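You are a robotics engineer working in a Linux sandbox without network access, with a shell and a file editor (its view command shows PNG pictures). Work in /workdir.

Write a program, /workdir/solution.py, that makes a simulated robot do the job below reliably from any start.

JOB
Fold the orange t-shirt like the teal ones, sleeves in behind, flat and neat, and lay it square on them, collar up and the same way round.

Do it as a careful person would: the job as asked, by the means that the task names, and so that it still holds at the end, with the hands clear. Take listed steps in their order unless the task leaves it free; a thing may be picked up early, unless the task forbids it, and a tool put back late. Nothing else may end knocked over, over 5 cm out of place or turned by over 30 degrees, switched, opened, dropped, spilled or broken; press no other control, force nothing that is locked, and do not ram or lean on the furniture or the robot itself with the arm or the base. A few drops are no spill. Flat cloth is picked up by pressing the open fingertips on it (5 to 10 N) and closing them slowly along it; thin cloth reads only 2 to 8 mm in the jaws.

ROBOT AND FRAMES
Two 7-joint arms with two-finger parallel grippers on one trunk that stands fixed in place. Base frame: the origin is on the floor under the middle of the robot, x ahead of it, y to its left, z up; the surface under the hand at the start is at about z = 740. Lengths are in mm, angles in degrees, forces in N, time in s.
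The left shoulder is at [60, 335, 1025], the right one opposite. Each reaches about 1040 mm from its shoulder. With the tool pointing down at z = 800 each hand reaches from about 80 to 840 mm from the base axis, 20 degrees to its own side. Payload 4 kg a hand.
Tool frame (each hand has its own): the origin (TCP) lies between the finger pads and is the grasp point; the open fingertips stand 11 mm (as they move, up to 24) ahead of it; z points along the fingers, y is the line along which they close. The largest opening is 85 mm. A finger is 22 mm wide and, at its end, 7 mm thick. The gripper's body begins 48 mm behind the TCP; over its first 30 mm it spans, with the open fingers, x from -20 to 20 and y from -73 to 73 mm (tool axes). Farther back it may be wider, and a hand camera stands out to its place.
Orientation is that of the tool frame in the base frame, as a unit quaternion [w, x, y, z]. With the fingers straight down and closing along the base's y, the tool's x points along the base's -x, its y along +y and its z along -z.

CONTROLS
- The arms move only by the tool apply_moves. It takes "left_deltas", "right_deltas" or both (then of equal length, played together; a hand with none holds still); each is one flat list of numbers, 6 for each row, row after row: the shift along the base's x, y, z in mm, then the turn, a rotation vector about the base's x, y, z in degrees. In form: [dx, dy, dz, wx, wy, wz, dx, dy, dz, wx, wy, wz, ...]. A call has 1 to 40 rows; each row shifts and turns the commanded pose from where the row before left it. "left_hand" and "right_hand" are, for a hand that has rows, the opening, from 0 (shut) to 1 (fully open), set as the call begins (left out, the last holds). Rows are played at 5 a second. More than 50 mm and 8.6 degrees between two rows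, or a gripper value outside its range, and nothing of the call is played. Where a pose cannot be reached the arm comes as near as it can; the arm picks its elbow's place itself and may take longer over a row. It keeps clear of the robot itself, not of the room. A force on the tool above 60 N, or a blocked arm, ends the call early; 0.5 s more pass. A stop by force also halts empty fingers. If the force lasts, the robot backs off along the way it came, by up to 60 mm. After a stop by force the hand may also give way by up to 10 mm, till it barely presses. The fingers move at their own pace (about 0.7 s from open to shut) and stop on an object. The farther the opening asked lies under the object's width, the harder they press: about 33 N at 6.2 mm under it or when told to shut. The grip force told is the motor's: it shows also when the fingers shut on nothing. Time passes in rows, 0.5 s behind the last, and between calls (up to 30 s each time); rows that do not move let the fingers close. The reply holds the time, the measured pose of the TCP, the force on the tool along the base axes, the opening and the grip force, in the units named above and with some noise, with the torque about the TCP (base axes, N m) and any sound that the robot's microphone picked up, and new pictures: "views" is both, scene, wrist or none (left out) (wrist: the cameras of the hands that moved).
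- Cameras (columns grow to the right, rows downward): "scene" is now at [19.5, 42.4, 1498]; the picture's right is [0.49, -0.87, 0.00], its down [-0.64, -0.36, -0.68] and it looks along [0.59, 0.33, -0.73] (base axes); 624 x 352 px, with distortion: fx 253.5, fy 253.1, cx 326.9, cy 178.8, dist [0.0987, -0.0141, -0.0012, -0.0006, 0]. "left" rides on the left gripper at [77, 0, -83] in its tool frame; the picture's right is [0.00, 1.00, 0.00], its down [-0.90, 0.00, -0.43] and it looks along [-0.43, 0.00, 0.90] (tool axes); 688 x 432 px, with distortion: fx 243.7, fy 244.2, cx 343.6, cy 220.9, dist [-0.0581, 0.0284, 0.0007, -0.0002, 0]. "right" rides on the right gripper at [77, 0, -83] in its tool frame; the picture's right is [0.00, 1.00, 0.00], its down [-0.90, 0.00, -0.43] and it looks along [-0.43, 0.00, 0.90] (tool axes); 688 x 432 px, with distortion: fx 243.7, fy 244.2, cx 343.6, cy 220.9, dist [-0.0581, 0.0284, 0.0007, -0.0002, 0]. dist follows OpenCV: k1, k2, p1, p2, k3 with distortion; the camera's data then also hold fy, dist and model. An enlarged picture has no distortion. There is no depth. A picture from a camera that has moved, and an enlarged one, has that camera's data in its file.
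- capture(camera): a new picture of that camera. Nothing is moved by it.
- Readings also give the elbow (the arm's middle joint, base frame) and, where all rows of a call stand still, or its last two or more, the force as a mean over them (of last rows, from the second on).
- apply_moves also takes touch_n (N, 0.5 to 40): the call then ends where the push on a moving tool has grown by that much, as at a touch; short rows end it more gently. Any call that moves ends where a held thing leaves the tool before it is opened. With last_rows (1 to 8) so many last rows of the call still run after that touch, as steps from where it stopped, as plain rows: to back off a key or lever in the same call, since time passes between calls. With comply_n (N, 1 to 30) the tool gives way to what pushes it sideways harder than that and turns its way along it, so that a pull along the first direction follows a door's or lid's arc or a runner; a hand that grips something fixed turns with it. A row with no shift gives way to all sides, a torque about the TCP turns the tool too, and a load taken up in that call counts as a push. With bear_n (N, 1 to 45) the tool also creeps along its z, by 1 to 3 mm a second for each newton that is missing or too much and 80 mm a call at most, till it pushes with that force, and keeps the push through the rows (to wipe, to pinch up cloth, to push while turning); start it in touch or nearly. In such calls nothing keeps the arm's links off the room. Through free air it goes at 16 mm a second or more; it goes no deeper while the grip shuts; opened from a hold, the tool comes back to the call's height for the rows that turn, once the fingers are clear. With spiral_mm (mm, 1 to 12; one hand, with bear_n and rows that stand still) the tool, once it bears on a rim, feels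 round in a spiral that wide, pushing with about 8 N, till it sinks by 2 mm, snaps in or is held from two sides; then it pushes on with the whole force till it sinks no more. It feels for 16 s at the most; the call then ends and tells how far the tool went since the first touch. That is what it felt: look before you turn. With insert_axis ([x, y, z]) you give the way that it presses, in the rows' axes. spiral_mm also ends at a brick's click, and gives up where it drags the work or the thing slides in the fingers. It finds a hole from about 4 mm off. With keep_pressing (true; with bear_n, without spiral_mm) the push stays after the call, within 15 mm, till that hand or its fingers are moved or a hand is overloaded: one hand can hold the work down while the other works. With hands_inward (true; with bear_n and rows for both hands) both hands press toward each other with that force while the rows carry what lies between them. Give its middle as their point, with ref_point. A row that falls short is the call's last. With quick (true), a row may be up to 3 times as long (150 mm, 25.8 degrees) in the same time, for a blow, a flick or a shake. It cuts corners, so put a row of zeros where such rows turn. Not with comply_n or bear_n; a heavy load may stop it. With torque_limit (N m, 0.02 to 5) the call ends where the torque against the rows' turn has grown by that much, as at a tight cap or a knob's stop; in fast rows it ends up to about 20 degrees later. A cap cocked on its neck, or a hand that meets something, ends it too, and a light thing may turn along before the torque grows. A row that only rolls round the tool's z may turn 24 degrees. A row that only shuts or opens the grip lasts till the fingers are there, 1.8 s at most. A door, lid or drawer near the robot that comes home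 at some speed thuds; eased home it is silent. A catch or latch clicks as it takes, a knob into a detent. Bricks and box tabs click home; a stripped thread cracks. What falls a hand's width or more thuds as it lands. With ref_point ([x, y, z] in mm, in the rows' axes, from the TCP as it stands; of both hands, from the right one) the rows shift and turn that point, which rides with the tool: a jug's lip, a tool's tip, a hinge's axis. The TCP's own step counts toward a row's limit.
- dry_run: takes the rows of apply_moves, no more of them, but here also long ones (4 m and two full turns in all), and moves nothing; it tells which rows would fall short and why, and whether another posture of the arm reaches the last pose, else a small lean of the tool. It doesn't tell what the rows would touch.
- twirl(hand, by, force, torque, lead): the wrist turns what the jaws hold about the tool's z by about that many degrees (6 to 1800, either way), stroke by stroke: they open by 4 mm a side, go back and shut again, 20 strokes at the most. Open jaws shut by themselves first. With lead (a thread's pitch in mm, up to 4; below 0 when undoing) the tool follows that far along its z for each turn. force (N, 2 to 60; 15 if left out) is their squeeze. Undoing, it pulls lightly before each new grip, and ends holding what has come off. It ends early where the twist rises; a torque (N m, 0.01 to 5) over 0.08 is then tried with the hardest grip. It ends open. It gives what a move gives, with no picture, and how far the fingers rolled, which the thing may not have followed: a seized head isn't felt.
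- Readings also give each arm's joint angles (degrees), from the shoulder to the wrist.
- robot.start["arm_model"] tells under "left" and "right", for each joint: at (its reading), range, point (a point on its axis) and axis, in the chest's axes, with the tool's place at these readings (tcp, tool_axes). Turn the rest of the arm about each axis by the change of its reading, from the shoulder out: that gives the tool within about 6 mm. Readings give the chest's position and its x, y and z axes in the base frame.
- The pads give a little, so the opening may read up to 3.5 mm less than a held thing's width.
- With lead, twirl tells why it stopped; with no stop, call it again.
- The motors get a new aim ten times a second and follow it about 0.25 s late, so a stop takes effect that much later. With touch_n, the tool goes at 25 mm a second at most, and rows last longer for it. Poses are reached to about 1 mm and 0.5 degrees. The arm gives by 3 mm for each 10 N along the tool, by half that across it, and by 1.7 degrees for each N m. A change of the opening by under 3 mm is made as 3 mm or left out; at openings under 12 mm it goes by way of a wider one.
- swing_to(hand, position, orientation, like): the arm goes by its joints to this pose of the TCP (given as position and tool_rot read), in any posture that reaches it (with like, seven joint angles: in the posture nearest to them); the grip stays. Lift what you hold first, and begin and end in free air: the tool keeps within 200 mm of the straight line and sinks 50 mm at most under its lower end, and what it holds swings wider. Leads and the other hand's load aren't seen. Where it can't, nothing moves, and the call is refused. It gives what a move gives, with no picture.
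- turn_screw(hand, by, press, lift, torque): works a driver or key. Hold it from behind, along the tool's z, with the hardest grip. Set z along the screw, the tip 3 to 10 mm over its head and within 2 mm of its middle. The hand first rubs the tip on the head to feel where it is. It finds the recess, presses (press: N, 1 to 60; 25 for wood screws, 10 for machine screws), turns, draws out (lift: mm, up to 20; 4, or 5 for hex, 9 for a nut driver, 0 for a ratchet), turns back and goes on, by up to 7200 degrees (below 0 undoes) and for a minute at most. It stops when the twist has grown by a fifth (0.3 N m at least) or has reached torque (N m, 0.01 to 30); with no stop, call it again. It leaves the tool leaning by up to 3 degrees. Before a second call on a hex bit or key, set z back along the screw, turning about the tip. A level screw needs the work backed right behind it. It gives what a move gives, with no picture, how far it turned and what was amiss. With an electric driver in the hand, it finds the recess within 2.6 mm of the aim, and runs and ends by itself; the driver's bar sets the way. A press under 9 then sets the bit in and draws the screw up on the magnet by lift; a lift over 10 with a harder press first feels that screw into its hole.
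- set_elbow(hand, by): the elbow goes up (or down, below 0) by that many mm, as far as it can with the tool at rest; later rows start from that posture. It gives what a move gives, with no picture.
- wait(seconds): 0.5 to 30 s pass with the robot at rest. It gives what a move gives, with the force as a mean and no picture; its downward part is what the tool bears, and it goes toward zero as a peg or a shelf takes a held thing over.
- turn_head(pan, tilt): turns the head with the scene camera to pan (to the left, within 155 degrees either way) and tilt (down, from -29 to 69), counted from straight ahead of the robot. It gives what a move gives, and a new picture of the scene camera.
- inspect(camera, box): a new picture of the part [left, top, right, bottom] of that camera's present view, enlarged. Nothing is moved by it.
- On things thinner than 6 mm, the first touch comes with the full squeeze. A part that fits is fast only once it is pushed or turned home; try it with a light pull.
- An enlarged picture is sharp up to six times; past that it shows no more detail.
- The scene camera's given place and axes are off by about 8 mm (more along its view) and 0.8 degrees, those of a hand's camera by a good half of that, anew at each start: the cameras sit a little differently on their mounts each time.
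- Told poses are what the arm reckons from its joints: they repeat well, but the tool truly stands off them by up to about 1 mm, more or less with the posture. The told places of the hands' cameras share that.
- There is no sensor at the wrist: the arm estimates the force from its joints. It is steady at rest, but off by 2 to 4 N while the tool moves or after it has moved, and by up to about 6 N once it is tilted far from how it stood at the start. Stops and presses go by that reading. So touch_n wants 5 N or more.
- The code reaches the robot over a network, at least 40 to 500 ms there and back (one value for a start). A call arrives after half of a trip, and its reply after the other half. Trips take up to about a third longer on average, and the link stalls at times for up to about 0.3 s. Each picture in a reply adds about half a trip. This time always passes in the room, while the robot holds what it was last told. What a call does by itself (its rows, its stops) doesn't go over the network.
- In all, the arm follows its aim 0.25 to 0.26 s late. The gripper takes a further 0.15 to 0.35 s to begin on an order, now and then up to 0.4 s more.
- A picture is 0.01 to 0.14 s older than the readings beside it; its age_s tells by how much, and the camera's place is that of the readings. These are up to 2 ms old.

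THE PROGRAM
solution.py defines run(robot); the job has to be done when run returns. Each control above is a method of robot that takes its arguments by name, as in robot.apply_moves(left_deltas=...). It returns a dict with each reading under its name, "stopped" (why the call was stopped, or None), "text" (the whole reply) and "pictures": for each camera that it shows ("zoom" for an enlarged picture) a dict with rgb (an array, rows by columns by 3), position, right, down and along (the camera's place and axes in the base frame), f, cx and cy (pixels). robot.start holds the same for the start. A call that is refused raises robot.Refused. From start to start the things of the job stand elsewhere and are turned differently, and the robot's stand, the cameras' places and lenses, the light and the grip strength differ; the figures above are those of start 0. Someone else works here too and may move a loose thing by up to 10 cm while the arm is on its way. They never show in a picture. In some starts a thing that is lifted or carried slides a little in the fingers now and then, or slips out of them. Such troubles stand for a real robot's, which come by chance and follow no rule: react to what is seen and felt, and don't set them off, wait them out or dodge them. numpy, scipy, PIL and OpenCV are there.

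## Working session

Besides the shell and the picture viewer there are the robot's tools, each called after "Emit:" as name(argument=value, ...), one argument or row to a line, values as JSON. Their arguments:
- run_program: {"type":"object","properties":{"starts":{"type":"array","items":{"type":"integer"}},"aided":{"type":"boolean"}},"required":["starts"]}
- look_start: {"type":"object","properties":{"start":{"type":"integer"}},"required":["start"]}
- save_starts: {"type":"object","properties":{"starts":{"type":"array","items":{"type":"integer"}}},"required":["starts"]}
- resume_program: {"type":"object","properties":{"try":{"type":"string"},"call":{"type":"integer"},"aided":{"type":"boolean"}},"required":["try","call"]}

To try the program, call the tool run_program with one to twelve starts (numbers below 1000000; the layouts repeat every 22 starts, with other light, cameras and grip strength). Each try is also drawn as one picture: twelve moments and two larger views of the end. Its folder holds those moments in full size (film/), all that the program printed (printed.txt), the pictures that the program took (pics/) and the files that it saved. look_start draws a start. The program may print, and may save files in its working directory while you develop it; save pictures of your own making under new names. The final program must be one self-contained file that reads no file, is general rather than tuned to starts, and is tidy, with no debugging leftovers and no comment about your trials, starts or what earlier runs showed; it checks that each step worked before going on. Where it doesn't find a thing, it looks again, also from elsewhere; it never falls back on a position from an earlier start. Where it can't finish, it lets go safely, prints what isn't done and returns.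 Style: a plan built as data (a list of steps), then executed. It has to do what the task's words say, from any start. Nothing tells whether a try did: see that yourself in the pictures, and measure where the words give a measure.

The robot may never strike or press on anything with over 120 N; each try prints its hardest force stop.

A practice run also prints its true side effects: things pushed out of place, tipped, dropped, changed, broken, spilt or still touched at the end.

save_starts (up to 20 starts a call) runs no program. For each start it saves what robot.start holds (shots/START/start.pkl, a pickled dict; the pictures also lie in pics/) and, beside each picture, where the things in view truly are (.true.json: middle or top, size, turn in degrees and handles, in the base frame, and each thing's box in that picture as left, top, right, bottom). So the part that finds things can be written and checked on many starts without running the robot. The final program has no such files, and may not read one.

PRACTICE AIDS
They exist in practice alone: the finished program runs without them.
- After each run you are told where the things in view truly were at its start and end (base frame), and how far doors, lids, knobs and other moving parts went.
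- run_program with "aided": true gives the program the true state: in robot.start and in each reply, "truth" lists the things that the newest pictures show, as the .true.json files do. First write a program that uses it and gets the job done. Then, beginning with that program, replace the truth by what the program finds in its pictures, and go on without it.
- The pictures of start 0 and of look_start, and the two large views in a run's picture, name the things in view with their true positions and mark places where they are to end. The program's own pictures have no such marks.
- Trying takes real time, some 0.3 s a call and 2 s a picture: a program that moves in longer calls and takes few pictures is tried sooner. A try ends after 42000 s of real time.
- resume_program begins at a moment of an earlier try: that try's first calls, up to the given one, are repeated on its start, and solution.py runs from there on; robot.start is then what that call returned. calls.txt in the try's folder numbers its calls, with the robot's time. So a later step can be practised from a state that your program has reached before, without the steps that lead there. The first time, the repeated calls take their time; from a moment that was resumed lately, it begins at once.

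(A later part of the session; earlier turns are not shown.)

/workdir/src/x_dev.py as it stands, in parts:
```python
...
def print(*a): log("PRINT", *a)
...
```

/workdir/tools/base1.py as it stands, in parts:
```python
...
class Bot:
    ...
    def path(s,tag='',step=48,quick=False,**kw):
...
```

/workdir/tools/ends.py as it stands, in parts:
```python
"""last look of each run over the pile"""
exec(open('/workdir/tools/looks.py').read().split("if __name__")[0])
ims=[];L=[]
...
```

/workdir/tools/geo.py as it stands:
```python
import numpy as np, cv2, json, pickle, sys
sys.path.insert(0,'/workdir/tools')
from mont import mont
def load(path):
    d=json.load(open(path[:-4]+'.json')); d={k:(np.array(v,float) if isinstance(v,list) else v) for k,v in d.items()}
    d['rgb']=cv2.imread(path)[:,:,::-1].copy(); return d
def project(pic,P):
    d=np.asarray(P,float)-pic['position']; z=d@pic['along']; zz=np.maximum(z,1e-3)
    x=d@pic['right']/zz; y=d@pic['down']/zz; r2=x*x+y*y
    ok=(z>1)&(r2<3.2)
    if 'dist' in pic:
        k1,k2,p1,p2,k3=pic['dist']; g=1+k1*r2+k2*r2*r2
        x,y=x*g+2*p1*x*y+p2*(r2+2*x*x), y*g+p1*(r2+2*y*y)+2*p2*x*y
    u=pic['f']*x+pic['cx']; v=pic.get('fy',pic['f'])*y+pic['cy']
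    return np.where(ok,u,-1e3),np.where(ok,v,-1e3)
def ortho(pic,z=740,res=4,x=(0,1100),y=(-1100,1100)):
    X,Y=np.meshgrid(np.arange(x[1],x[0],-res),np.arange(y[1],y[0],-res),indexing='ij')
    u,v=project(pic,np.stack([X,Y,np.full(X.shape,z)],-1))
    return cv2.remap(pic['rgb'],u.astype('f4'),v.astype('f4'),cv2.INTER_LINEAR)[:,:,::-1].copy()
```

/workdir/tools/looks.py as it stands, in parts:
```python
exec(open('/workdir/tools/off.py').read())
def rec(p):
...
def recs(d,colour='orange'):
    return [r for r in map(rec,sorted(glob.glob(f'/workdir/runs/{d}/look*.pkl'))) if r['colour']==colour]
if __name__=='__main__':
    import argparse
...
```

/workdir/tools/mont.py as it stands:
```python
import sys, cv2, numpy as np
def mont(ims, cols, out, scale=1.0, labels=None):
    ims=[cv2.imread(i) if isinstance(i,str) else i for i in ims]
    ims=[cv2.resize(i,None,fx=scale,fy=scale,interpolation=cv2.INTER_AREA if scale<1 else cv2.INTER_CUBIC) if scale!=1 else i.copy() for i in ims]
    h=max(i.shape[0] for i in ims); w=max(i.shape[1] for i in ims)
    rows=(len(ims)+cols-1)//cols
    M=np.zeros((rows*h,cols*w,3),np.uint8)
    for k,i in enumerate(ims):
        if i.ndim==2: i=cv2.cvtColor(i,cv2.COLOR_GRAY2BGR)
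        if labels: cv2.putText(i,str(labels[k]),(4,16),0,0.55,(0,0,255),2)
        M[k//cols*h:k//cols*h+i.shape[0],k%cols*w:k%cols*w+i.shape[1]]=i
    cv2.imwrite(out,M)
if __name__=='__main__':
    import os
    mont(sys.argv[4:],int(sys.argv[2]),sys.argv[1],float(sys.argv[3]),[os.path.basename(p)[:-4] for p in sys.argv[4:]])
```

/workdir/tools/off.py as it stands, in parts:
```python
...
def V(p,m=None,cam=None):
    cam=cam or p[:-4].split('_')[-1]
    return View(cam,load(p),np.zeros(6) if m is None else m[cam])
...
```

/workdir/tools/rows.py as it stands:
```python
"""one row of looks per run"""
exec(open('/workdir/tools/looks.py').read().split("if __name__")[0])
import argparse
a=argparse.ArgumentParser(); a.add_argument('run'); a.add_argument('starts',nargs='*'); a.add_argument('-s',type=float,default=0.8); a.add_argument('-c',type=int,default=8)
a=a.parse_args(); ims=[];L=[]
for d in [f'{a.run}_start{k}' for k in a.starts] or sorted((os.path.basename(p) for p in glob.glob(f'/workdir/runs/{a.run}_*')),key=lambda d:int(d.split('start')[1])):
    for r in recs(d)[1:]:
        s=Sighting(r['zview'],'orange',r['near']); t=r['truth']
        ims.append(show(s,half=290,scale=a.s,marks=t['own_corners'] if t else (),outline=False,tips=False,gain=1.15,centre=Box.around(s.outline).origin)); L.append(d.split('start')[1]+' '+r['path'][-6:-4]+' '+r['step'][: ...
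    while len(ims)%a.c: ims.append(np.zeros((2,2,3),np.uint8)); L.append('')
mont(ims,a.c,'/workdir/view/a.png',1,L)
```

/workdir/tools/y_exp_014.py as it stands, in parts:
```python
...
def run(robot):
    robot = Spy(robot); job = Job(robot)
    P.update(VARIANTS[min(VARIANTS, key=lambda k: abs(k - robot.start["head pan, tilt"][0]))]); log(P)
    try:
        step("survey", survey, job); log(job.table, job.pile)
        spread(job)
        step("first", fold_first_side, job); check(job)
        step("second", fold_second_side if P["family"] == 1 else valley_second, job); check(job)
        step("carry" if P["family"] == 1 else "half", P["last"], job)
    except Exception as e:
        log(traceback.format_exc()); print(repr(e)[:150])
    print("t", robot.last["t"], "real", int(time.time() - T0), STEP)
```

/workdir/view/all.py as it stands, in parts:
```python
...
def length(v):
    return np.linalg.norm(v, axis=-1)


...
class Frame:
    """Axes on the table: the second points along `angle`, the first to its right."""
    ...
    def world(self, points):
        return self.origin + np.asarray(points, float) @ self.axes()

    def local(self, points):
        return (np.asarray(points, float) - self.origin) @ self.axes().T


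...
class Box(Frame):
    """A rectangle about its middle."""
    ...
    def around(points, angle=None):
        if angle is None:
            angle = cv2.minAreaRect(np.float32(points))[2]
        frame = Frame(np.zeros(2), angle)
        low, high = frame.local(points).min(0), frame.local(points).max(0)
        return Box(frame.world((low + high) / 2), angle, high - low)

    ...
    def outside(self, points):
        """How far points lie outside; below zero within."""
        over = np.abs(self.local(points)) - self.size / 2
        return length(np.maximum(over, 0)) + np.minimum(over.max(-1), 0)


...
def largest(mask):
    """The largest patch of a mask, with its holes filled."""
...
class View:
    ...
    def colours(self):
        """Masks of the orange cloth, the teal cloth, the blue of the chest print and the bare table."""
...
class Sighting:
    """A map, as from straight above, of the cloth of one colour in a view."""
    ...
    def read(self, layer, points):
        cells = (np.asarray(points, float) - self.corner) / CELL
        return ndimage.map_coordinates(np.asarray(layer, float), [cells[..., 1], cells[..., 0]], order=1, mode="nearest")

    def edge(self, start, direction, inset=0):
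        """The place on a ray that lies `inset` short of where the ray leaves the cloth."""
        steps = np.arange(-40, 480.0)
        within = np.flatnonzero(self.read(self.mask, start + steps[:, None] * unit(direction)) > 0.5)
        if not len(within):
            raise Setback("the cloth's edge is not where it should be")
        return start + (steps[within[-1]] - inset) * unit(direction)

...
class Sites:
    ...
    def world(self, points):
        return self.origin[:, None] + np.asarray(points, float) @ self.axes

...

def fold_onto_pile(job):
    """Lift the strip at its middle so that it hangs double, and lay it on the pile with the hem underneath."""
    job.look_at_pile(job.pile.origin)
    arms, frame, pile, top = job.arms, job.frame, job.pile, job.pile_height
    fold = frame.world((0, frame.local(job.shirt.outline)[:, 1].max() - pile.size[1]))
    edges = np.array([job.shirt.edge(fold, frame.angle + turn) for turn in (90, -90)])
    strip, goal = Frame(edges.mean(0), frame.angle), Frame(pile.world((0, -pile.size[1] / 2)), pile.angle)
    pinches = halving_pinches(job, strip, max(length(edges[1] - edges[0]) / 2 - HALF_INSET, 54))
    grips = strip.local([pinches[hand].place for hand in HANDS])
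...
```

View /workdir/view/b.png

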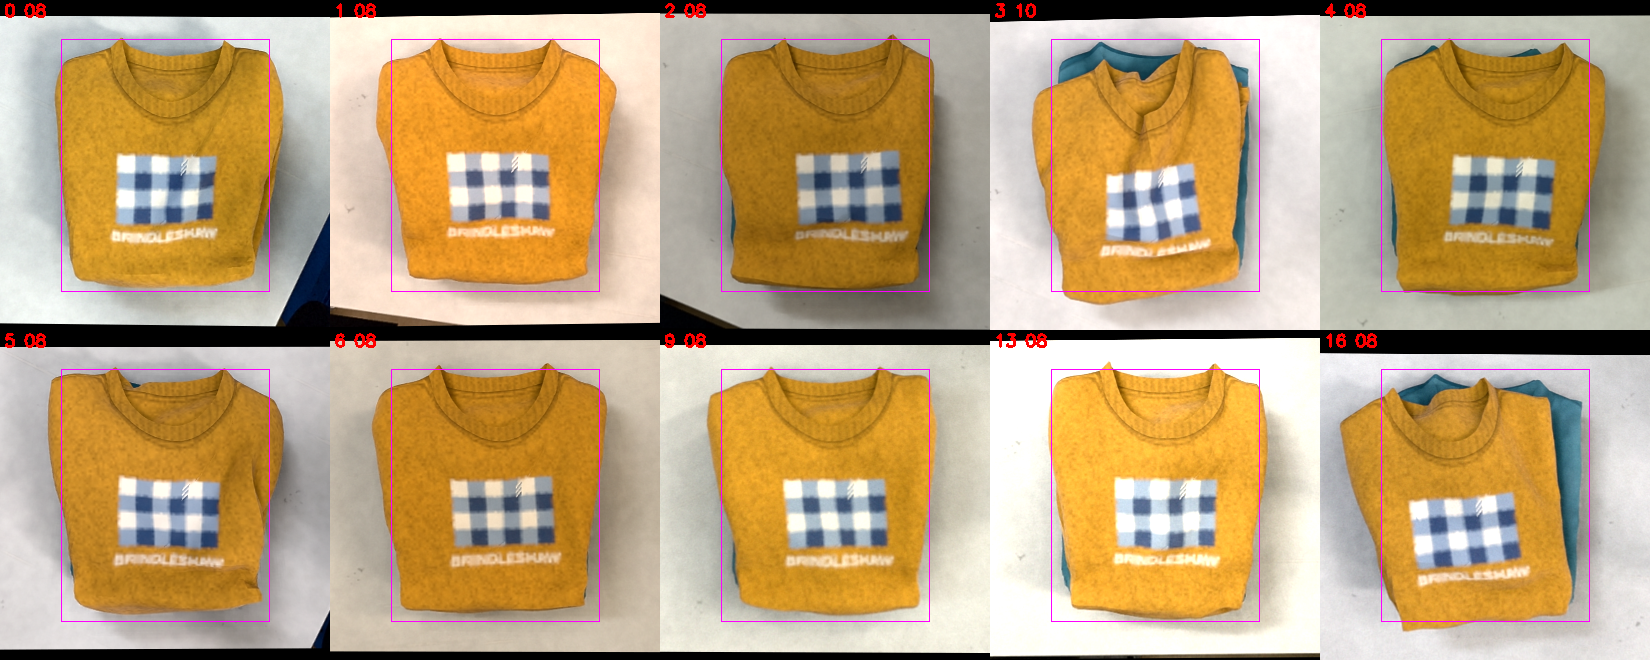

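View /workdir/view/a.png

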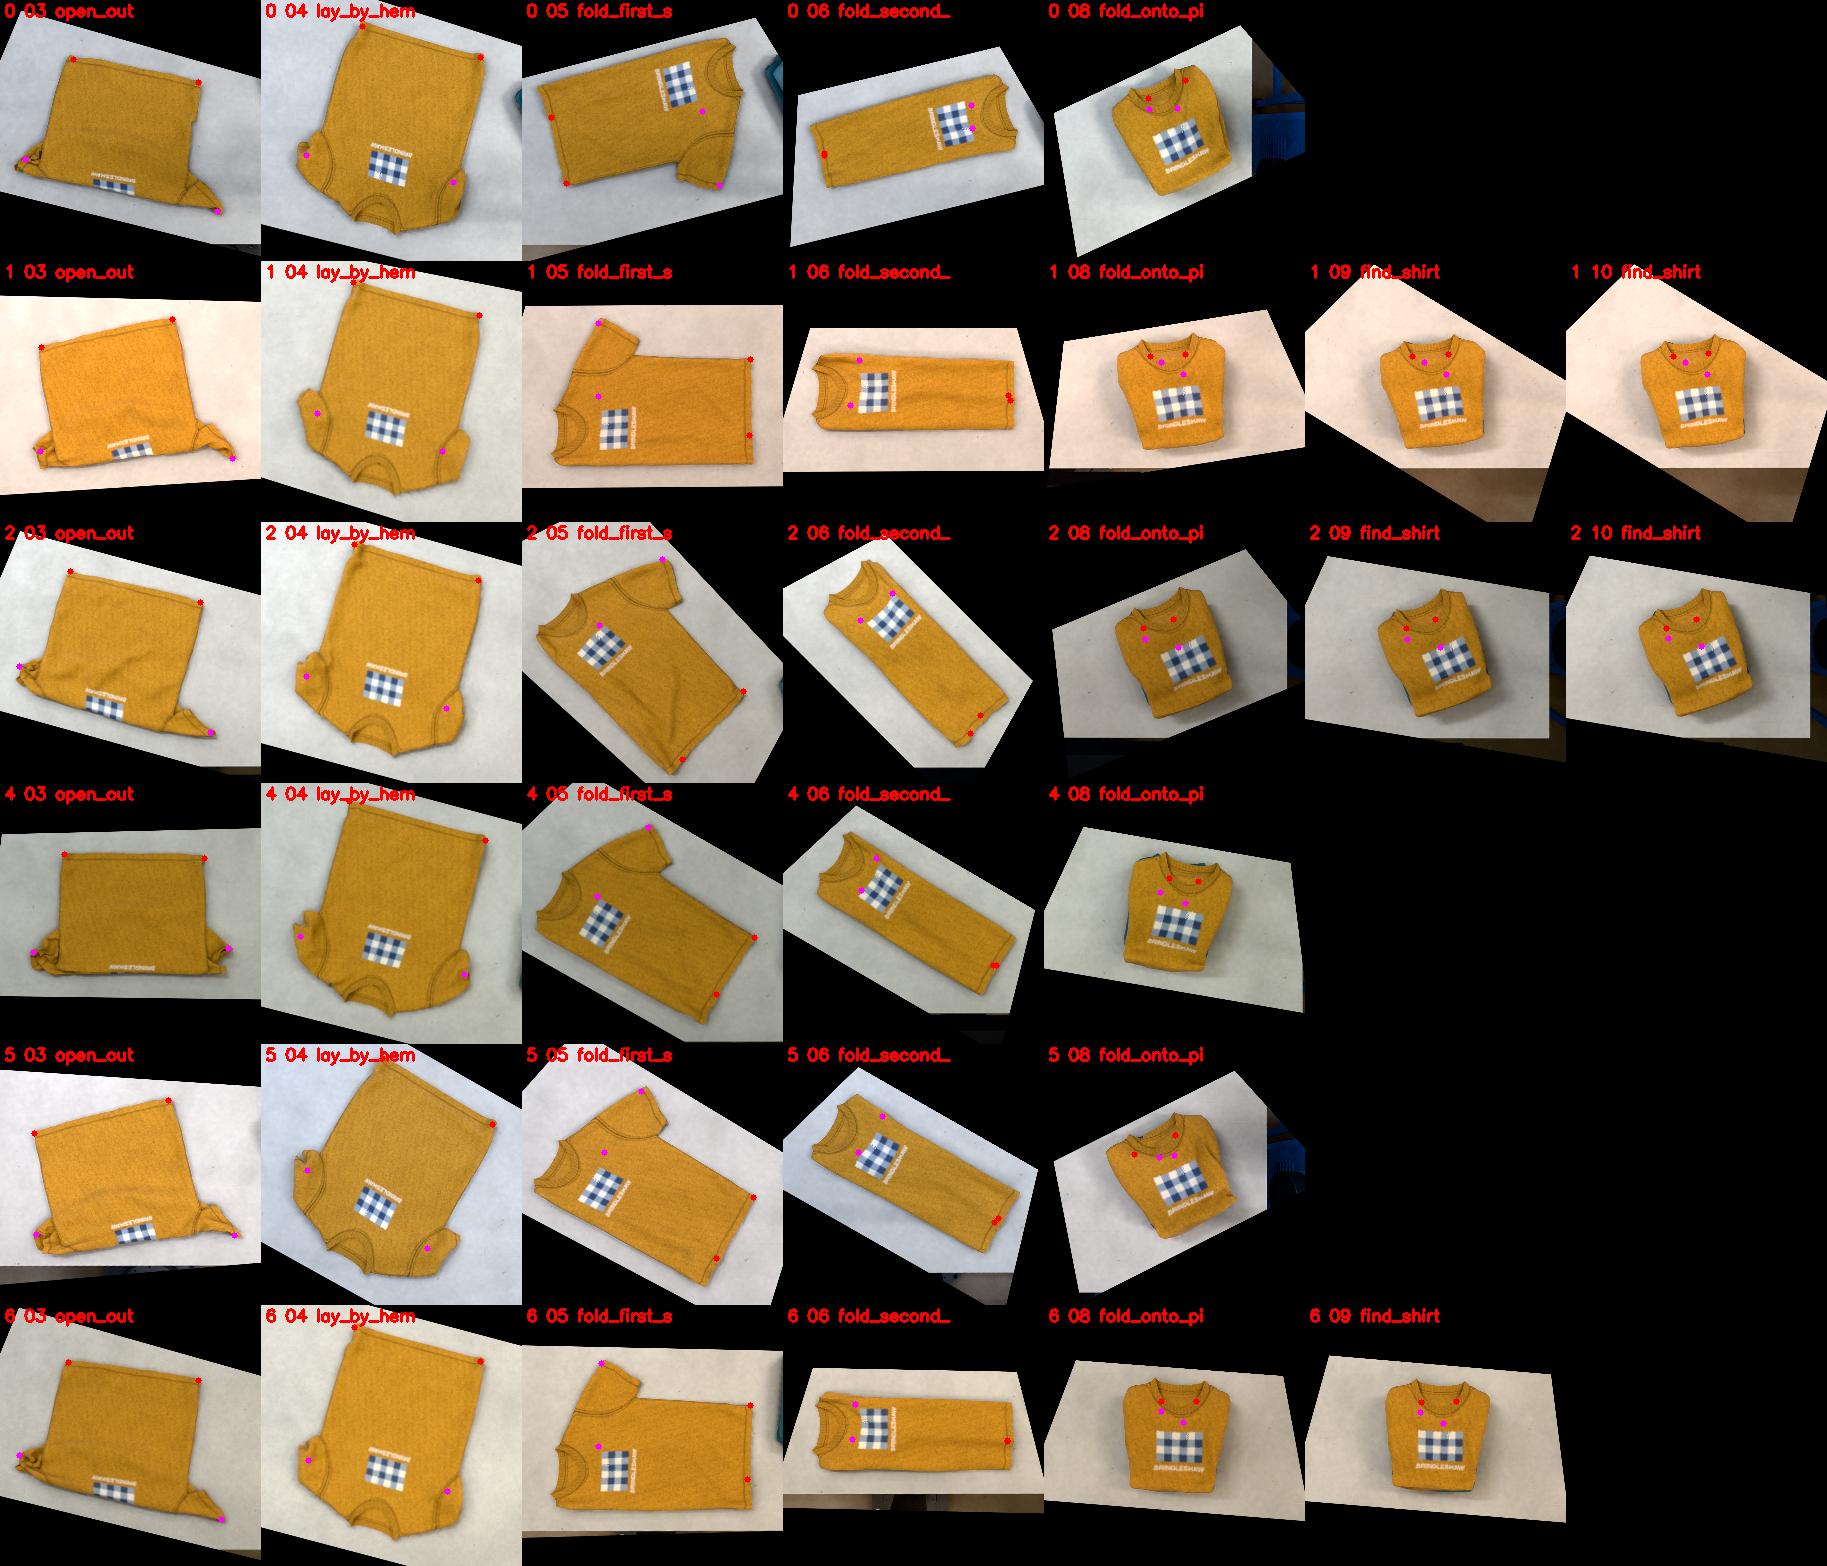

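```bash
cd /workdir && python3 tools/rows.py 017 3 11 16 20 -s 0.85 -c 8; for k in 3 20; do grep -B9 -A8 "Setback: a move" runs/017_start$k/log.txt | grep -v "^LOOK" | sed -E 's/\[[0-9]+s /[/' | cut -c1-330; done; grep -v "^#" runs/017_start20/log.txt | cut -c1-120 | tail -32
```

```text
#24 [t=40.5] mv2 l:[639,-306,144,-15,36,-12] F[0,1,-1] w85.1 j3=15 e22 r:[468,-406,140,-59,0,0] F[-2,0,1] w85.1 j3=30 e64 
drift orange [0. 0.] 0.0
#25 [t=42.7] mv4 l:[641,-307,13,-15,35,-10] F[2,1,2] w30.5 j3=16 e24 r:[469,-406,3,-59,0,0] F[0,0,1] w30.5 j3=22 e67 
#26 [t=44.0] mv2 bear_n l:[641,-310,11,-15,35,-10] F[0,0,7] w30.8 j3=16 e24 r:[469,-406,2,-58,0,0] F[-1,1,5] w30.5 j3=22 e66 
#27 [t=49.5] mv1 bear_n l:[643,-310,12,-15,35,-10] F[1,0,8] w2.8 j3=17 e24 r:[470,-406,3,-58,1,0] F[0,1,8] w3.6 j3=22 e66 
#28 [t=53.0] mv11 l:[574,-110,366,14,19,-4] F[2,1,-2] w2.0 j3=13 e16 r:[464,-303,371,-29,0,0] F[-2,1,2] w3.6 j3=24 e27 
#29 [t=59.7] mv30 touch_n l:[641,5,366,14,19,-5] F[-1,-1,-2] w2.0 j3=12 e16 r:[395,-421,372,-29,0,0] F[1,3,3] w3.6 j3=29 e14 stopped in row 30 (left hand): the force on the tool changed by as much as was asked; the commanded pose now lies on the row's line, as far along as the tool got stopped in row 30 (l: the force on the tool
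#30 [t=63.0] mv11 l:[786,189,380,45,24,-11] F[2,0,-2] w0.3 j3=10 e9 r:[785,-307,380,1,24,-1] F[-1,2,2] w3.6 j3=19 e21 stopped in row 11 (left hand): the held thing left the tool; the commanded pose is now the measured one stopped in row 11 (l: the held thing left the tool; the commanded pose is now the measured one
#31 [t=66.2] mv9 l:[742,136,380,36,22,-8] F[0,1,0] w0.3 j3=11 e13 r:[669,-342,379,-8,17,-1] F[-1,1,3] w3.6 j3=20 e32 
PRINT   Setback: a move ended early (stopped in row 11 (left hand): the held thing left the tool; the commanded pose is now the measured one)
#32 [t=67.7] mv1 l:[742,136,380,36,22,-8] F[0,1,0] w40.3 j3=11 e13 
#33 [t=74.8] mv31 l:[380,350,300,55,0,0] F[1,1,0] w40.3 j3=17 e3 r:[580,131,8,34,0,0] F[-1,0,4] w3.6 j3=7 e8 
#34 [t=76.1] mv1 r:[580,130,8,34,0,0] F[-1,2,3] w26.3 j3=7 e8 
#35 [t=77.0] mv2 r:[580,130,86,34,0,0] F[0,0,2] w26.3 j3=7 e7 
PRINT Step: find the orange shirt
== find_shirt
#36 [t=78.1] turn_head  
#37 [t=81.9] mv10 l:[476,380,437,0,15,0] F[1,0,-2] w85.1 j3=18 e5 r:[475,-380,437,0,15,0] F[-1,1,4] w85.1 j3=26 e8 
pinch cost 10.4
#23 [t=40.6] mv9 l:[541,-455,148,-43,32,-38] F[0,0,1] w85.2 j3=7 e9 r:[801,-325,140,-14,24,0] F[0,-2,1] w85.2 j3=8 e17 
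#24 [t=42.7] mv2 l:[581,-435,146,-44,32,-38] F[1,1,1] w85.2 j3=2 e1 r:[759,-347,141,-15,10,-1] F[2,0,2] w85.2 j3=10 e18 
drift orange [-4.  0.] 0.0
#25 [t=45.0] mv4 l:[583,-437,16,-43,33,-30] F[1,1,4] w30.4 j3=9 e11 r:[759,-347,5,-14,4,-1] F[-1,-1,2] w29.6 j3=9 e17 
#26 [t=46.1] mv2 bear_n l:[583,-436,15,-43,32,-31] F[-1,-1,8] w30.4 j3=9 e10 r:[760,-346,4,-14,4,-1] F[-2,-1,8] w30.0 j3=9 e16 
#27 [t=51.8] mv1 bear_n l:[584,-435,15,-43,32,-31] F[2,1,10] w1.6 j3=8 e10 r:[760,-346,4,-14,4,-1] F[-2,-1,6] w3.2 j3=9 e16 
#28 [t=54.3] mv13 l:[501,-309,247,-89,15,-26] F[0,0,0] w0.0 j3=-21 e-48 r:[657,-376,251,-59,6,-5] F[0,0,0] w3.2 j3=22 e43 stopped in row 9 (left hand): the held thing left the tool; the commanded pose is now the measured one stopped in row 9 (le: the held thing left the tool; the commanded pose is now the measured one
#29 [t=57.0] mv9 l:[536,-366,169,-68,22,-31] F[0,-1,0] w0.0 j3=-11 e-31 r:[703,-363,169,-38,5,-3] F[0,0,4] w3.2 j3=15 e32 
PRINT   Setback: a move ended early (stopped in row 9 (left hand): the held thing left the tool; the commanded pose is now the measured one)
#30 [t=58.8] mv1 l:[536,-366,169,-68,22,-31] F[1,-1,-1] w40.0 j3=-11 e-31 
#31 [t=67.8] mv40 l:[380,350,300,-6,0,0] F[0,1,0] w40.0 j3=1 e-0 r:[474,-493,162,-55,0,0] F[-1,-2,0] w3.2 j3=24 e51 
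#32 [t=69.9] mv6 l:[380,350,300,-6,0,0] F[1,0,-1] w40.0 j3=1 e-0 r:[519,-661,9,-71,0,0] F[-2,0,1] w3.2 j3=23 e67 
#33 [t=71.5] mv1 r:[519,-661,8,-71,0,0] F[-2,0,2] w26.0 j3=23 e67 
#34 [t=72.6] mv2 r:[519,-661,86,-71,0,0] F[-1,0,0] w26.0 j3=25 e66 
PRINT Step: find the orange shirt
== find_shirt
#35 [t=73.8] turn_head  
LOOK 7 orange [ 471.7 -396. ] 64308.0 391 {'name': 'orange t-shirt', 'centre': [468.0, -407.0, 751.0], 'corners': [[531.
free [] False
PRINT Step: open it out
== open_out
free [] False
site [ 275. -300.] 0.0 90.0 2.2
pinch cost 1.7
drift orange [ 0. -4.] 0.0
LOOK 8 orange [ 351.3 -291.8] 84940.0 0 {'name': 'orange t-shirt', 'centre': [337.0, -298.0, 745.0], 'corners': [[523.0,
free ['cuffs', 'right side'] (0.2, False)
PRINT Step: open it out
== open_out
free ['cuffs', 'right side'] (0.2, False)
site [ 660. -300.] -180.0 90.0 1.1
pinch cost 1.0
drift orange [-4. -4.] 0.0
LOOK 9 orange [ 522.1 -291.4] 108884.0 0 {'name': 'orange t-shirt', 'centre': [557.0, -284.0, 746.0], 'corners': [[677.0
free ['hem', 'cuffs', 'left side', 'right side'] (0.18, False)
PRINT Step: lay it flat, print up
== lay_by_hem
Traceback (most recent call last):
  File "solution.py", line 1589, in run
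    try: _run(robot)
         ~~~~^^^^^^^
  File "solution.py", line 1472, in run
    step.do(job)
    ~~~~~~~^^^^^
  File "solution.py", line 1541, in do
    if job.arms.reading["t"] > P.get("cap", 9999): raise Halt("time cap")
                                                   ^^^^^^^^^^^^^^^^^^^^^^
<run_path>.Halt: time cap
```

View /workdir/view/a.png

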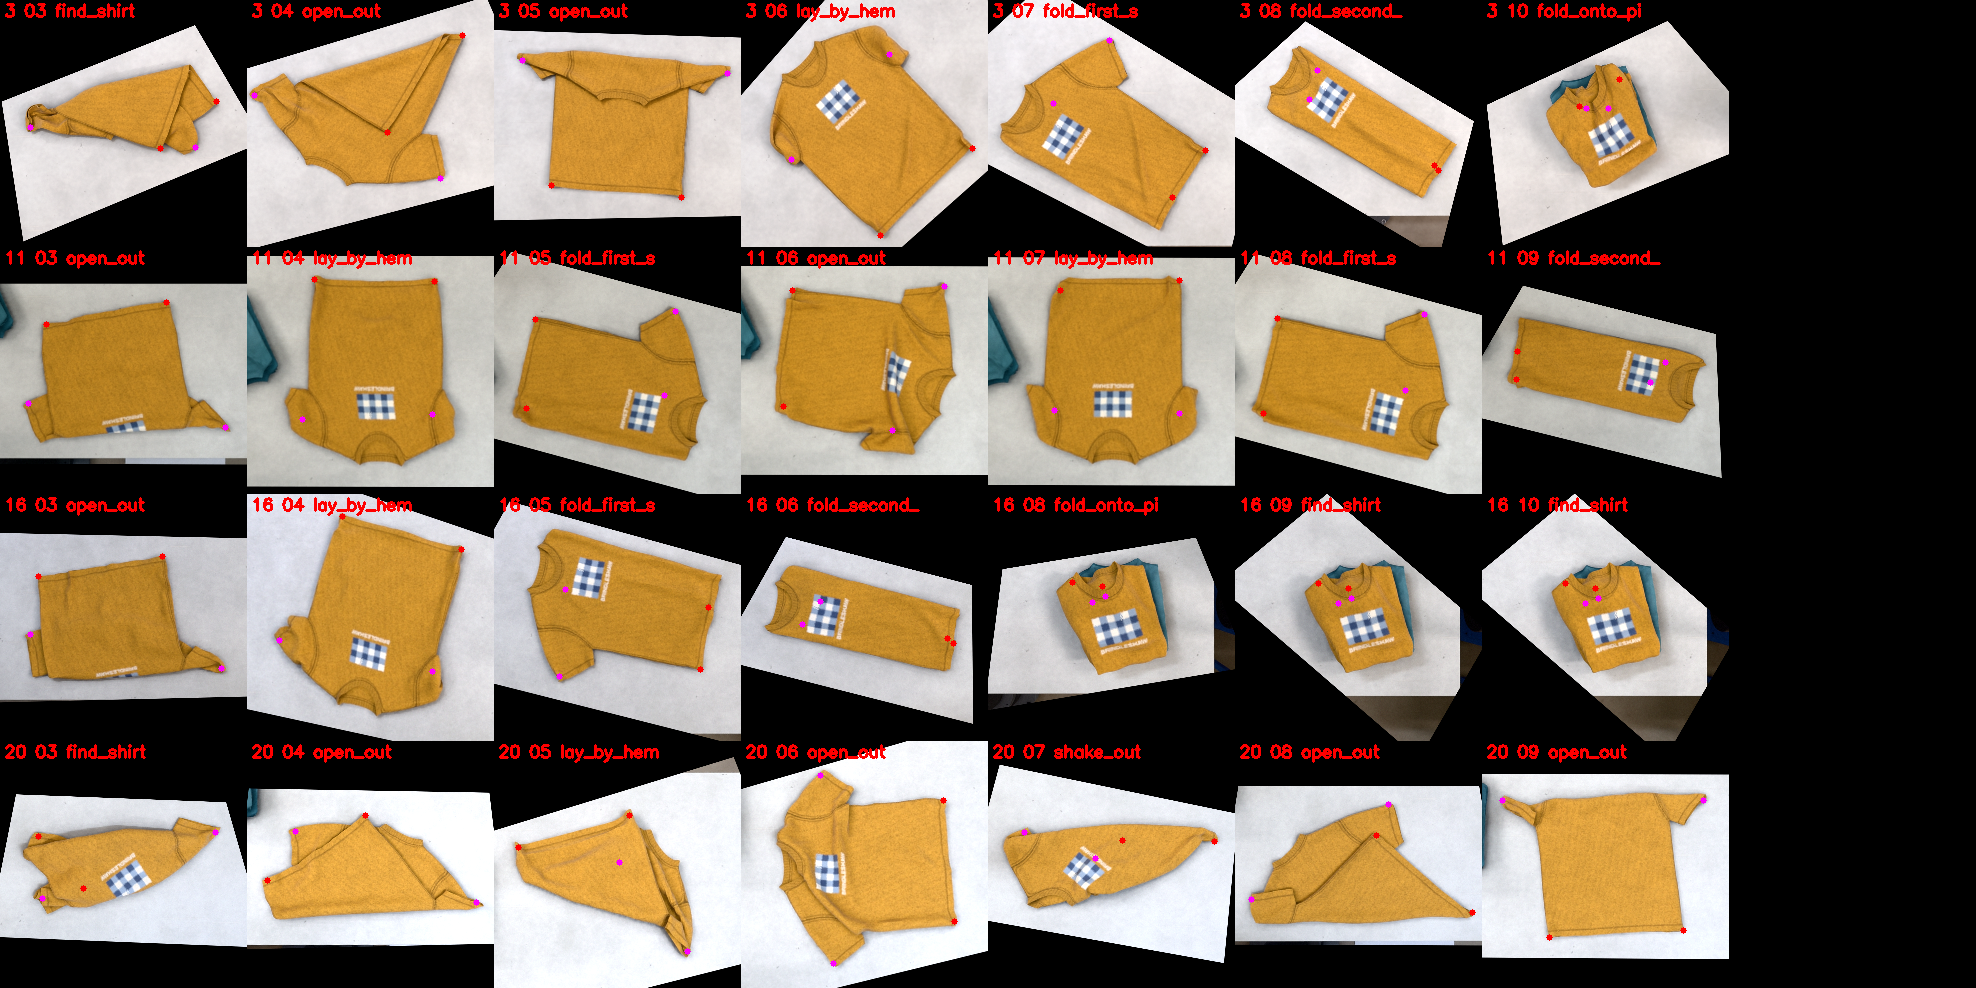

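```bash
cd /workdir && grep "^LOOK 8" runs/017_start{0,1,2}/log.txt | cut -c1-700; grep "^LOOK 7" runs/017_start0/log.txt | cut -c1-700; grep -A3 "^LOOK [46]" runs/017_start20/log.txt | cut -c1-100; cat > /tmp/t.py <<'EOF'
exec(open('/workdir/tools/looks.py').read().split("if __name__")[0])
ims=[];L=[]
def prof(s,T): return [int(round(length(s.edge(T.world((0,y)),T.angle+90)-s.edge(T.world((0,y)),T.angle-90)))) for y in (-85,-50,0,50,80)]
for k in (0,1,2,4,5,6,9,13,16):
    d=f'017_start{k}'; r=recs(d,'teal')[-1]; o=[q for q in recs(d) if q['step']=='fold_onto_pile'][0]
    T=Box(np.array(o['pile'][0]),o['pile'][1],np.array([189,229.]))
    s=Sighting(r['zview'],'teal',r['near'],770); b=Box.around(s.outline)
    so=Sighting(o['zview'],'orange',o['near'],800); bo=Box.around(so.outline)
    c=T.local(np.array(o['truth']['corners'])[:,:2])
    print(k,prof(s,T),'%.2f'%(s.area/b.size.prod()),prof(so,T),c.round().astype(int).tolist(),o['truth'].get('size'), o['zview'].position[2])
EOF
python3 /tmp/t.py; ls runs/017_start1/pics | tail -120 | grep png | tr '\n' ' '; grep -A24 "== fold_onto" runs/017_start1/log.txt | grep "^#" | sed -E 's/ F\[[^]]*\]//g; s/\[[0-9]+s /[/' | cut -c1-150
```

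```text
runs/017_start0/log.txt:LOOK 8 orange [636.5 -77.1] 39940.0 998 {'name': 'orange t-shirt', 'centre': [633.0, -80.0, 796.0], 'corners': [[516.0, -48.0, 806.0], [578.0, -183.0, 788.0], [761.0, -118.0, 809.0], [678.0, 49.0, 788.0]], 'top_z': 820.0, 'own_corners': [[704.0, -20.0, 787.0], [744.0, -102.0, 786.0], [681.0, -23.0, 797.0], [682.0, -85.0, 787.0]], 'lies_open': 0.28, 'neck': [732.0, -40.0, 783.0]}
runs/017_start1/log.txt:LOOK 8 orange [ 379.6 -548.4] 39716.0 880 {'name': 'orange t-shirt', 'centre': [370.0, -549.0, 796.0], 'corners': [[270.0, -484.0, 785.0], [293.0, -642.0, 807.0], [472.0, -629.0, 799.0], [452.0, -439.0, 793.0]], 'top_z': 819.0, 'own_corners': [[454.0, -493.0, 786.0], [459.0, -571.0, 787.0], [440.0, -519.0, 799.0], [414.0, -568.0, 794.0]], 'lies_open': 0.27, 'neck': [475.0, -535.0, 783.0]}
runs/017_start2/log.txt:LOOK 8 orange [ 390.6 -401.1] 38836.0 1147 {'name': 'orange t-shirt', 'centre': [381.0, -400.0, 799.0], 'corners': [[274.0, -358.0, 805.0], [328.0, -503.0, 789.0], [519.0, -449.0, 784.0], [439.0, -281.0, 802.0]], 'top_z': 823.0, 'own_corners': [[442.0, -332.0, 799.0], [462.0, -398.0, 785.0], [418.0, -336.0, 802.0], [400.0, -409.0, 794.0]], 'lies_open': 0.26, 'neck': [489.0, -365.0, 783.0]}
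LOOK 7 teal [630.9 -76.4] 37648.0 1287 [{'name': 'folded teal t-shirt', 'centre': [637.0, -76.0, 771.0], 'size': [189.0, 229.0, 21.0], 'yaw': -66.0, 'tilt': 0, 'foot_top_z': [761.0, 782.0]}, {'name': 'folded teal t-shirt', 'centre': [644.0, -69.0, 750.0], 'size': [189.0, 229.0, 21.0], 'yaw': -68.0, 'tilt': 0, 'foot_top_z': [738.0, 762.0]}]
LOOK 4 orange [ 367.6 -242. ] 79952.0 0 {'name': 'orange t-shirt', 'centre': [358.0, -249.0, 747.0],
free ['hem', 'cuffs', 'left side', 'right side'] (0.33, False)
PRINT Step: lay it flat, print up
== lay_by_hem
--
LOOK 6 orange [ 494.5 -315.3] 128208.0 721 {'name': 'orange t-shirt', 'centre': [488.0, -305.0, 746.
CHECK 486.0 38 721 [ -7.9 291.8]
free ['cuffs', 'left side'] (0.46, False)
PRINT Step: bring the shirt clear of the pile and within reach of both hands
0 [172, 176, 181, 180, 180] 0.94 [162, 176, 192, 200, 193] [[-76, -95], [73, -97], [93, 96], [-94, 93]] None 1188.7986502272859
1 [170, 173, 179, 181, 181] 0.93 [159, 171, 189, 209, 202] [[-79, -95], [81, -95], [93, 84], [-98, 91]] None 1191.4123983777063
2 [172, 176, 179, 179, 181] 0.93 [163, 165, 185, 189, 186] [[-82, -90], [72, -96], [96, 101], [-90, 92]] None 1186.0449002693906
4 [176, 177, 182, 179, 180] 0.94 [160, 164, 186, 196, 193] [[77, -95], [106, 87], [-91, 85], [-77, -111]] None 1197.8485161723322
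5 [173, 177, 181, 180, 183] 0.93 [164, 171, 190, 207, 203] [[-78, -99], [79, -91], [97, 83], [-101, 97]] None 1187.2318828398684
6 [169, 173, 178, 178, 179] 0.93 [164, 169, 188, 203, 204] [[78, -92], [97, 98], [-104, 89], [-79, -96]] None 1194.992527397531
9 [172, 175, 180, 179, 178] 0.94 [157, 165, 186, 200, 199] [[78, -98], [92, 102], [-105, 91], [-80, -90]] None 1191.8255791506137
13 [173, 175, 181, 179, 179] 0.94 [154, 165, 183, 193, 189] [[-77, -100], [69, -101], [89, 102], [-89, 102]] None 1197.2311791711006
16 [171, 173, 179, 180, 182] 0.93 [163, 167, 181, 186, 164] [[-74, -117], [70, -108], [55, 89], [-133, 64]] None 1198.6408356831075
057_left.png 057_right.png 057_scene.png 063_left.png 064_zoom.png 067_left.png 067_right.png 072_left.png 072_right.png 072_scene.png 073_left.png 073_right.png 073_scene.png 074_left.png 074_right.png 074_scene.png 079_right.png 080_zoom.png 084_left.png 084_right.png 089_left.png 089_right.png 089_scene.png 090_left.png 090_right.png 090_scene.png 095_right.png 096_zoom.png 101_right.png 102_zoom.png 104_left.png 104_right.png 109_left.png 109_right.png 109_scene.png 110_left.png 110_right.png 111_left.png 111_right.png 111_scene.png 118_right.png 119_zoom.png 121_left.png 121_right.png 133_scene.png 135_left.png 135_right.png 135_scene.png 138_right.png 139_zoom.png 141_left.png 141_right.png 153_scene.png 155_left.png 155_right.png 155_scene.png 158_right.png 159_zoom.png 162_left.png 162_right.png #83 [t=193.4] mv6 l:[380,350,300,3,0,0] w85.1 j3=10 e2 r:[336,-523,330,-34,0,0] w85.1 j3=55 e23 
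#84 [t=197.0] swing_to r:[337,-523,330,-34,0,0] w85.1 j3=4 e-0 
#85 [t=198.1] mv2 l:[380,350,300,3,0,0] w85.1 j3=10 e2 r:[337,-523,331,-34,0,0] w85.1 j3=4 e0 
#88 [t=202.8] mv10 l:[244,-113,127,-1,12,0] w85.1 j3=-19 e-53 r:[533,-118,124,-1,-4,0] w85.1 j3=-20 e-58 
#89 [t=204.0] mv3 l:[334,-114,74,-1,28,0] w85.1 j3=-3 e-16 r:[442,-117,71,-1,-4,0] w85.1 j3=-20 e-60 
#90 [t=205.7] mv3 l:[335,-114,11,-1,28,-1] w49.9 j3=2 e0 r:[442,-117,7,-1,-4,0] w49.9 j3=-18 e-64 
#91 [t=206.8] mv2 bear_n l:[335,-114,8,-1,28,-1] w49.9 j3=2 e-0 r:[442,-116,1,-1,-4,0] w50.6 j3=-18 e-64 
#92 [t=212.4] mv1 bear_n l:[338,-116,9,-1,28,-1] w6.1 j3=2 e1 r:[443,-116,5,-1,-4,0] w6.7 j3=-18 e-64 
#93 [t=215.2] mv10 l:[334,-114,281,-1,28,0] w4.8 j3=-9 e-23 r:[441,-117,278,-1,-4,0] w6.4 j3=-25 e-50 
#94 [t=220.5] mv18 l:[511,-474,289,-81,16,-48] w4.5 j3=-39 e-62 r:[527,-581,282,-82,-1,4] w6.4 j3=2 e1 
#95 [t=224.7] mv16 l:[287,-508,60,-82,8,-34] w4.5 j3=-25 e-60 r:[301,-614,57,-82,20,7] w6.4 j3=-8 e-27 
#96 [t=226.3] mv1 l:[285,-507,58,-82,8,-34] w30.4 j3=-25 e-61 r:[301,-615,56,-82,20,7] w30.4 j3=-8 e-27 
#97 [t=227.5] mv2 l:[281,-490,131,-82,8,-34] w30.4 j3=-26 e-65 r:[291,-618,133,-82,20,7] w30.4 j3=-5 e-14 
#98 [t=232.1] mv13 l:[380,349,300,3,0,0] w85.1 j3=-12 e-3 r:[330,-556,344,8,0,0] w84.8 j3=-56 e-56 
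#99 [t=236.2] swing_to r:[330,-557,344,8,0,0] w84.8 j3=-1 e-3 
#100 [t=237.2] mv2 l:[380,350,300,3,0,0] w85.1 j3=-12 e-5 r:[330,-555,345,8,0,0] w84.8 j3=-1 e-3 
```

```bash
cd /workdir && cat > tools/hang.py <<'EOF'
"""pictures taken while the strip hangs"""
exec(open('/workdir/tools/off.py').read())
ims=[];L=[]
for k in sys.argv[2:]:
    d=f'/workdir/runs/{sys.argv[1]}_start{k}/'; z=sorted(glob.glob(d+'pics/*zoom.png'))
    steps=[pickle.load(open(p,'rb'))['step'] for p in sorted(glob.glob(d+'look*.pkl'))]
    i=steps.index('fold_onto_pile')+1; a,b=(int(os.path.basename(p)[:3]) for p in z[i:i+2])
    f=[p for p in sorted(glob.glob(d+'pics/*.png')) if a<int(os.path.basename(p)[:3])<b-1][2:]
    for p in f:
        im=cv2.imread(p)
        if 'scene' in p:
            v=V(p); m=np.argwhere(largest(v.colours()['orange'][40:300,150:560])).mean(0).astype(int)+[40,150]
            im=cv2.resize(im[max(m[0]-60,0):m[0]+60,m[1]-60:m[1]+60],(330,330),interpolation=cv2.INTER_CUBIC)
        else: im=im[60:390,180:510]
        ims.append(im); L.append(k+' '+os.path.basename(p)[:-4])
mont(ims,8,'/workdir/view/a.png',0.75,L)
EOF
python3 tools/hang.py 017 1 2 5 13
```

```text
(no output)
```

View /workdir/view/a.png

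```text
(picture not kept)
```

```bash
cd /workdir; grep -n "VARIANTS\|^ *[0-9]*: " tools/y_exp_014.py | cut -c1-220; head -3 runs/014_start{4,5,15}/log.txt | cut -c1-250; cat > /tmp/t.py <<'EOF'
exec(open('/workdir/tools/looks.py').read().split("if __name__")[0])
def prof(s,T,ys): return [int(round(length(s.edge(T.world((0,y)),T.angle+90)-s.edge(T.world((0,y)),T.angle-90)))) for y in ys]
for d in ['014_start4','014_start5','014_start15']+[f'017_start{k}' for k in (0,1,2,4,5,6,9,13,16)]:
    R=recs(d); st=[r for r in R if r['step'] in('second','fold_second_side')][-1]
    o=[r for r in R if Box(np.array(r['pile'][0]),r['pile'][1],np.array([189,229.])).outside(r['near'])<0][0]
    T=Box(np.array(o['pile'][0]),o['pile'][1],np.array([189,229.]))
    s=Sighting(st['zview'],'orange',st['near'],750); F=Frame(np.array(st['frame'][0]),st['frame'][1])
    so=Sighting(o['zview'],'orange',o['near'],800)
    print(d,prof(s,F,(25,210,375)),F.local(np.array(st['truth']['own_corners'])[:,:2])[:,0].round(),'->',prof(so,T,(-85,0,60)),T.local(np.array(o['truth']['own_corners'])[:,:2]).round().astype(int).tolist(),'%.2f'%(so.area/Box.around(so.outline).size.prod()))
EOF
python3 /tmp/t.py
```

```text
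93:VARIANTS = {
135:    P.update(VARIANTS[min(VARIANTS, key=lambda k: abs(k - robot.start["head pan, tilt"][0]))]); log(P)
==> runs/014_start4/log.txt <==
{'last': <function T7 at 0x7f55b255d080>, 'w': (80, 88), 'family': 1, 'inset': 34, 'opening': 60, 'force': 10, 'sx': 1.0, 'taut': 4, 'open1': 32, 'tilt1': 35, 'sweep1': 10, 'y': 0, 'vinset': 5, 'valong': 0}
== survey
#1 [6s t=1.2] turn_head  

==> runs/014_start5/log.txt <==
{'last': <function T7 at 0x7fa010a09080>, 'w': (80, 88), 'family': 1, 'inset': 34, 'opening': 44, 'force': 7, 'sx': 1.0, 'taut': 4, 'open1': 32, 'tilt1': 0, 'sweep1': 0, 'y': 0, 'vinset': 5, 'valong': 0}
== survey
#1 [6s t=1.2] turn_head  

==> runs/014_start15/log.txt <==
{'last': <function T7 at 0x7f028f211080>, 'w': (84, 76), 'family': 1, 'inset': 24, 'opening': 60, 'force': 10, 'sx': 1.0, 'taut': 8, 'open1': 32, 'tilt1': 35, 'sweep1': 0, 'y': 0, 'vinset': 5, 'valong': 0}
== survey
#1 [7s t=1.4] turn_head  
014_start4 [169, 175, 178] [-11.  32. -19.  65.] -> [170, 190, 187] [[-36, 72], [48, 56], [-14, 37], [3, 5]] 0.89
014_start5 [170, 179, 183] [-19.  44. -35.  59.] -> [177, 199, 199] [[-36, 70], [83, 48], [-16, 40], [18, 13]] 0.87
014_start15 [168, 151, 144] [-21.  28.  26.  54.] -> [152, 174, 187] [[-19, 74], [42, 74], [12, 38], [48, 26]] 0.86
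017_start0 [146, 158, 166] [  5.   9. -19.  31.] -> [162, 192, 201] [[-20, 87], [71, 88], [-27, 65], [29, 39]] 0.88
017_start1 [149, 157, 167] [ -8.   5. -22.  78.] -> [159, 189, 209] [[-44, 86], [34, 80], [-20, 68], [25, 35]] 0.83
017_start2 [157, 161, 164] [-34.  10. -28.  65.] -> [163, 185, 188] [[-41, 75], [27, 68], [-47, 51], [13, 6]] 0.89
017_start4 [149, 154, 158] [ 2.  7. -4. 73.] -> [160, 186, 195] [[-19, 67], [46, 72], [-32, 33], [26, 19]] 0.86
017_start5 [156, 157, 172] [ -2.  10. -19.  76.] -> [164, 190, 208] [[-60, 80], [39, 79], [-13, 51], [17, 39]] 0.86
017_start6 [147, 159, 167] [ -7.  -5. -10.  69.] -> [164, 188, 206] [[-40, 76], [37, 84], [-39, 54], [13, 34]] 0.86
017_start9 [151, 153, 162] [-18.  -5. -12.  70.] -> [157, 186, 201] [[-48, 91], [33, 92], [-44, 66], [17, 47]] 0.86
017_start13 [138, 147, 156] [ 5.  6. 72. 17.] -> [154, 183, 193] [[-51, 81], [51, 71], [42, 39], [7, 44]] 0.87
017_start16 [148, 154, 160] [-11.  -4. -55.   9.] -> [163, 181, 187] [[-107, 84], [-39, 62], [-68, 29], [-36, 37]] 0.88
```

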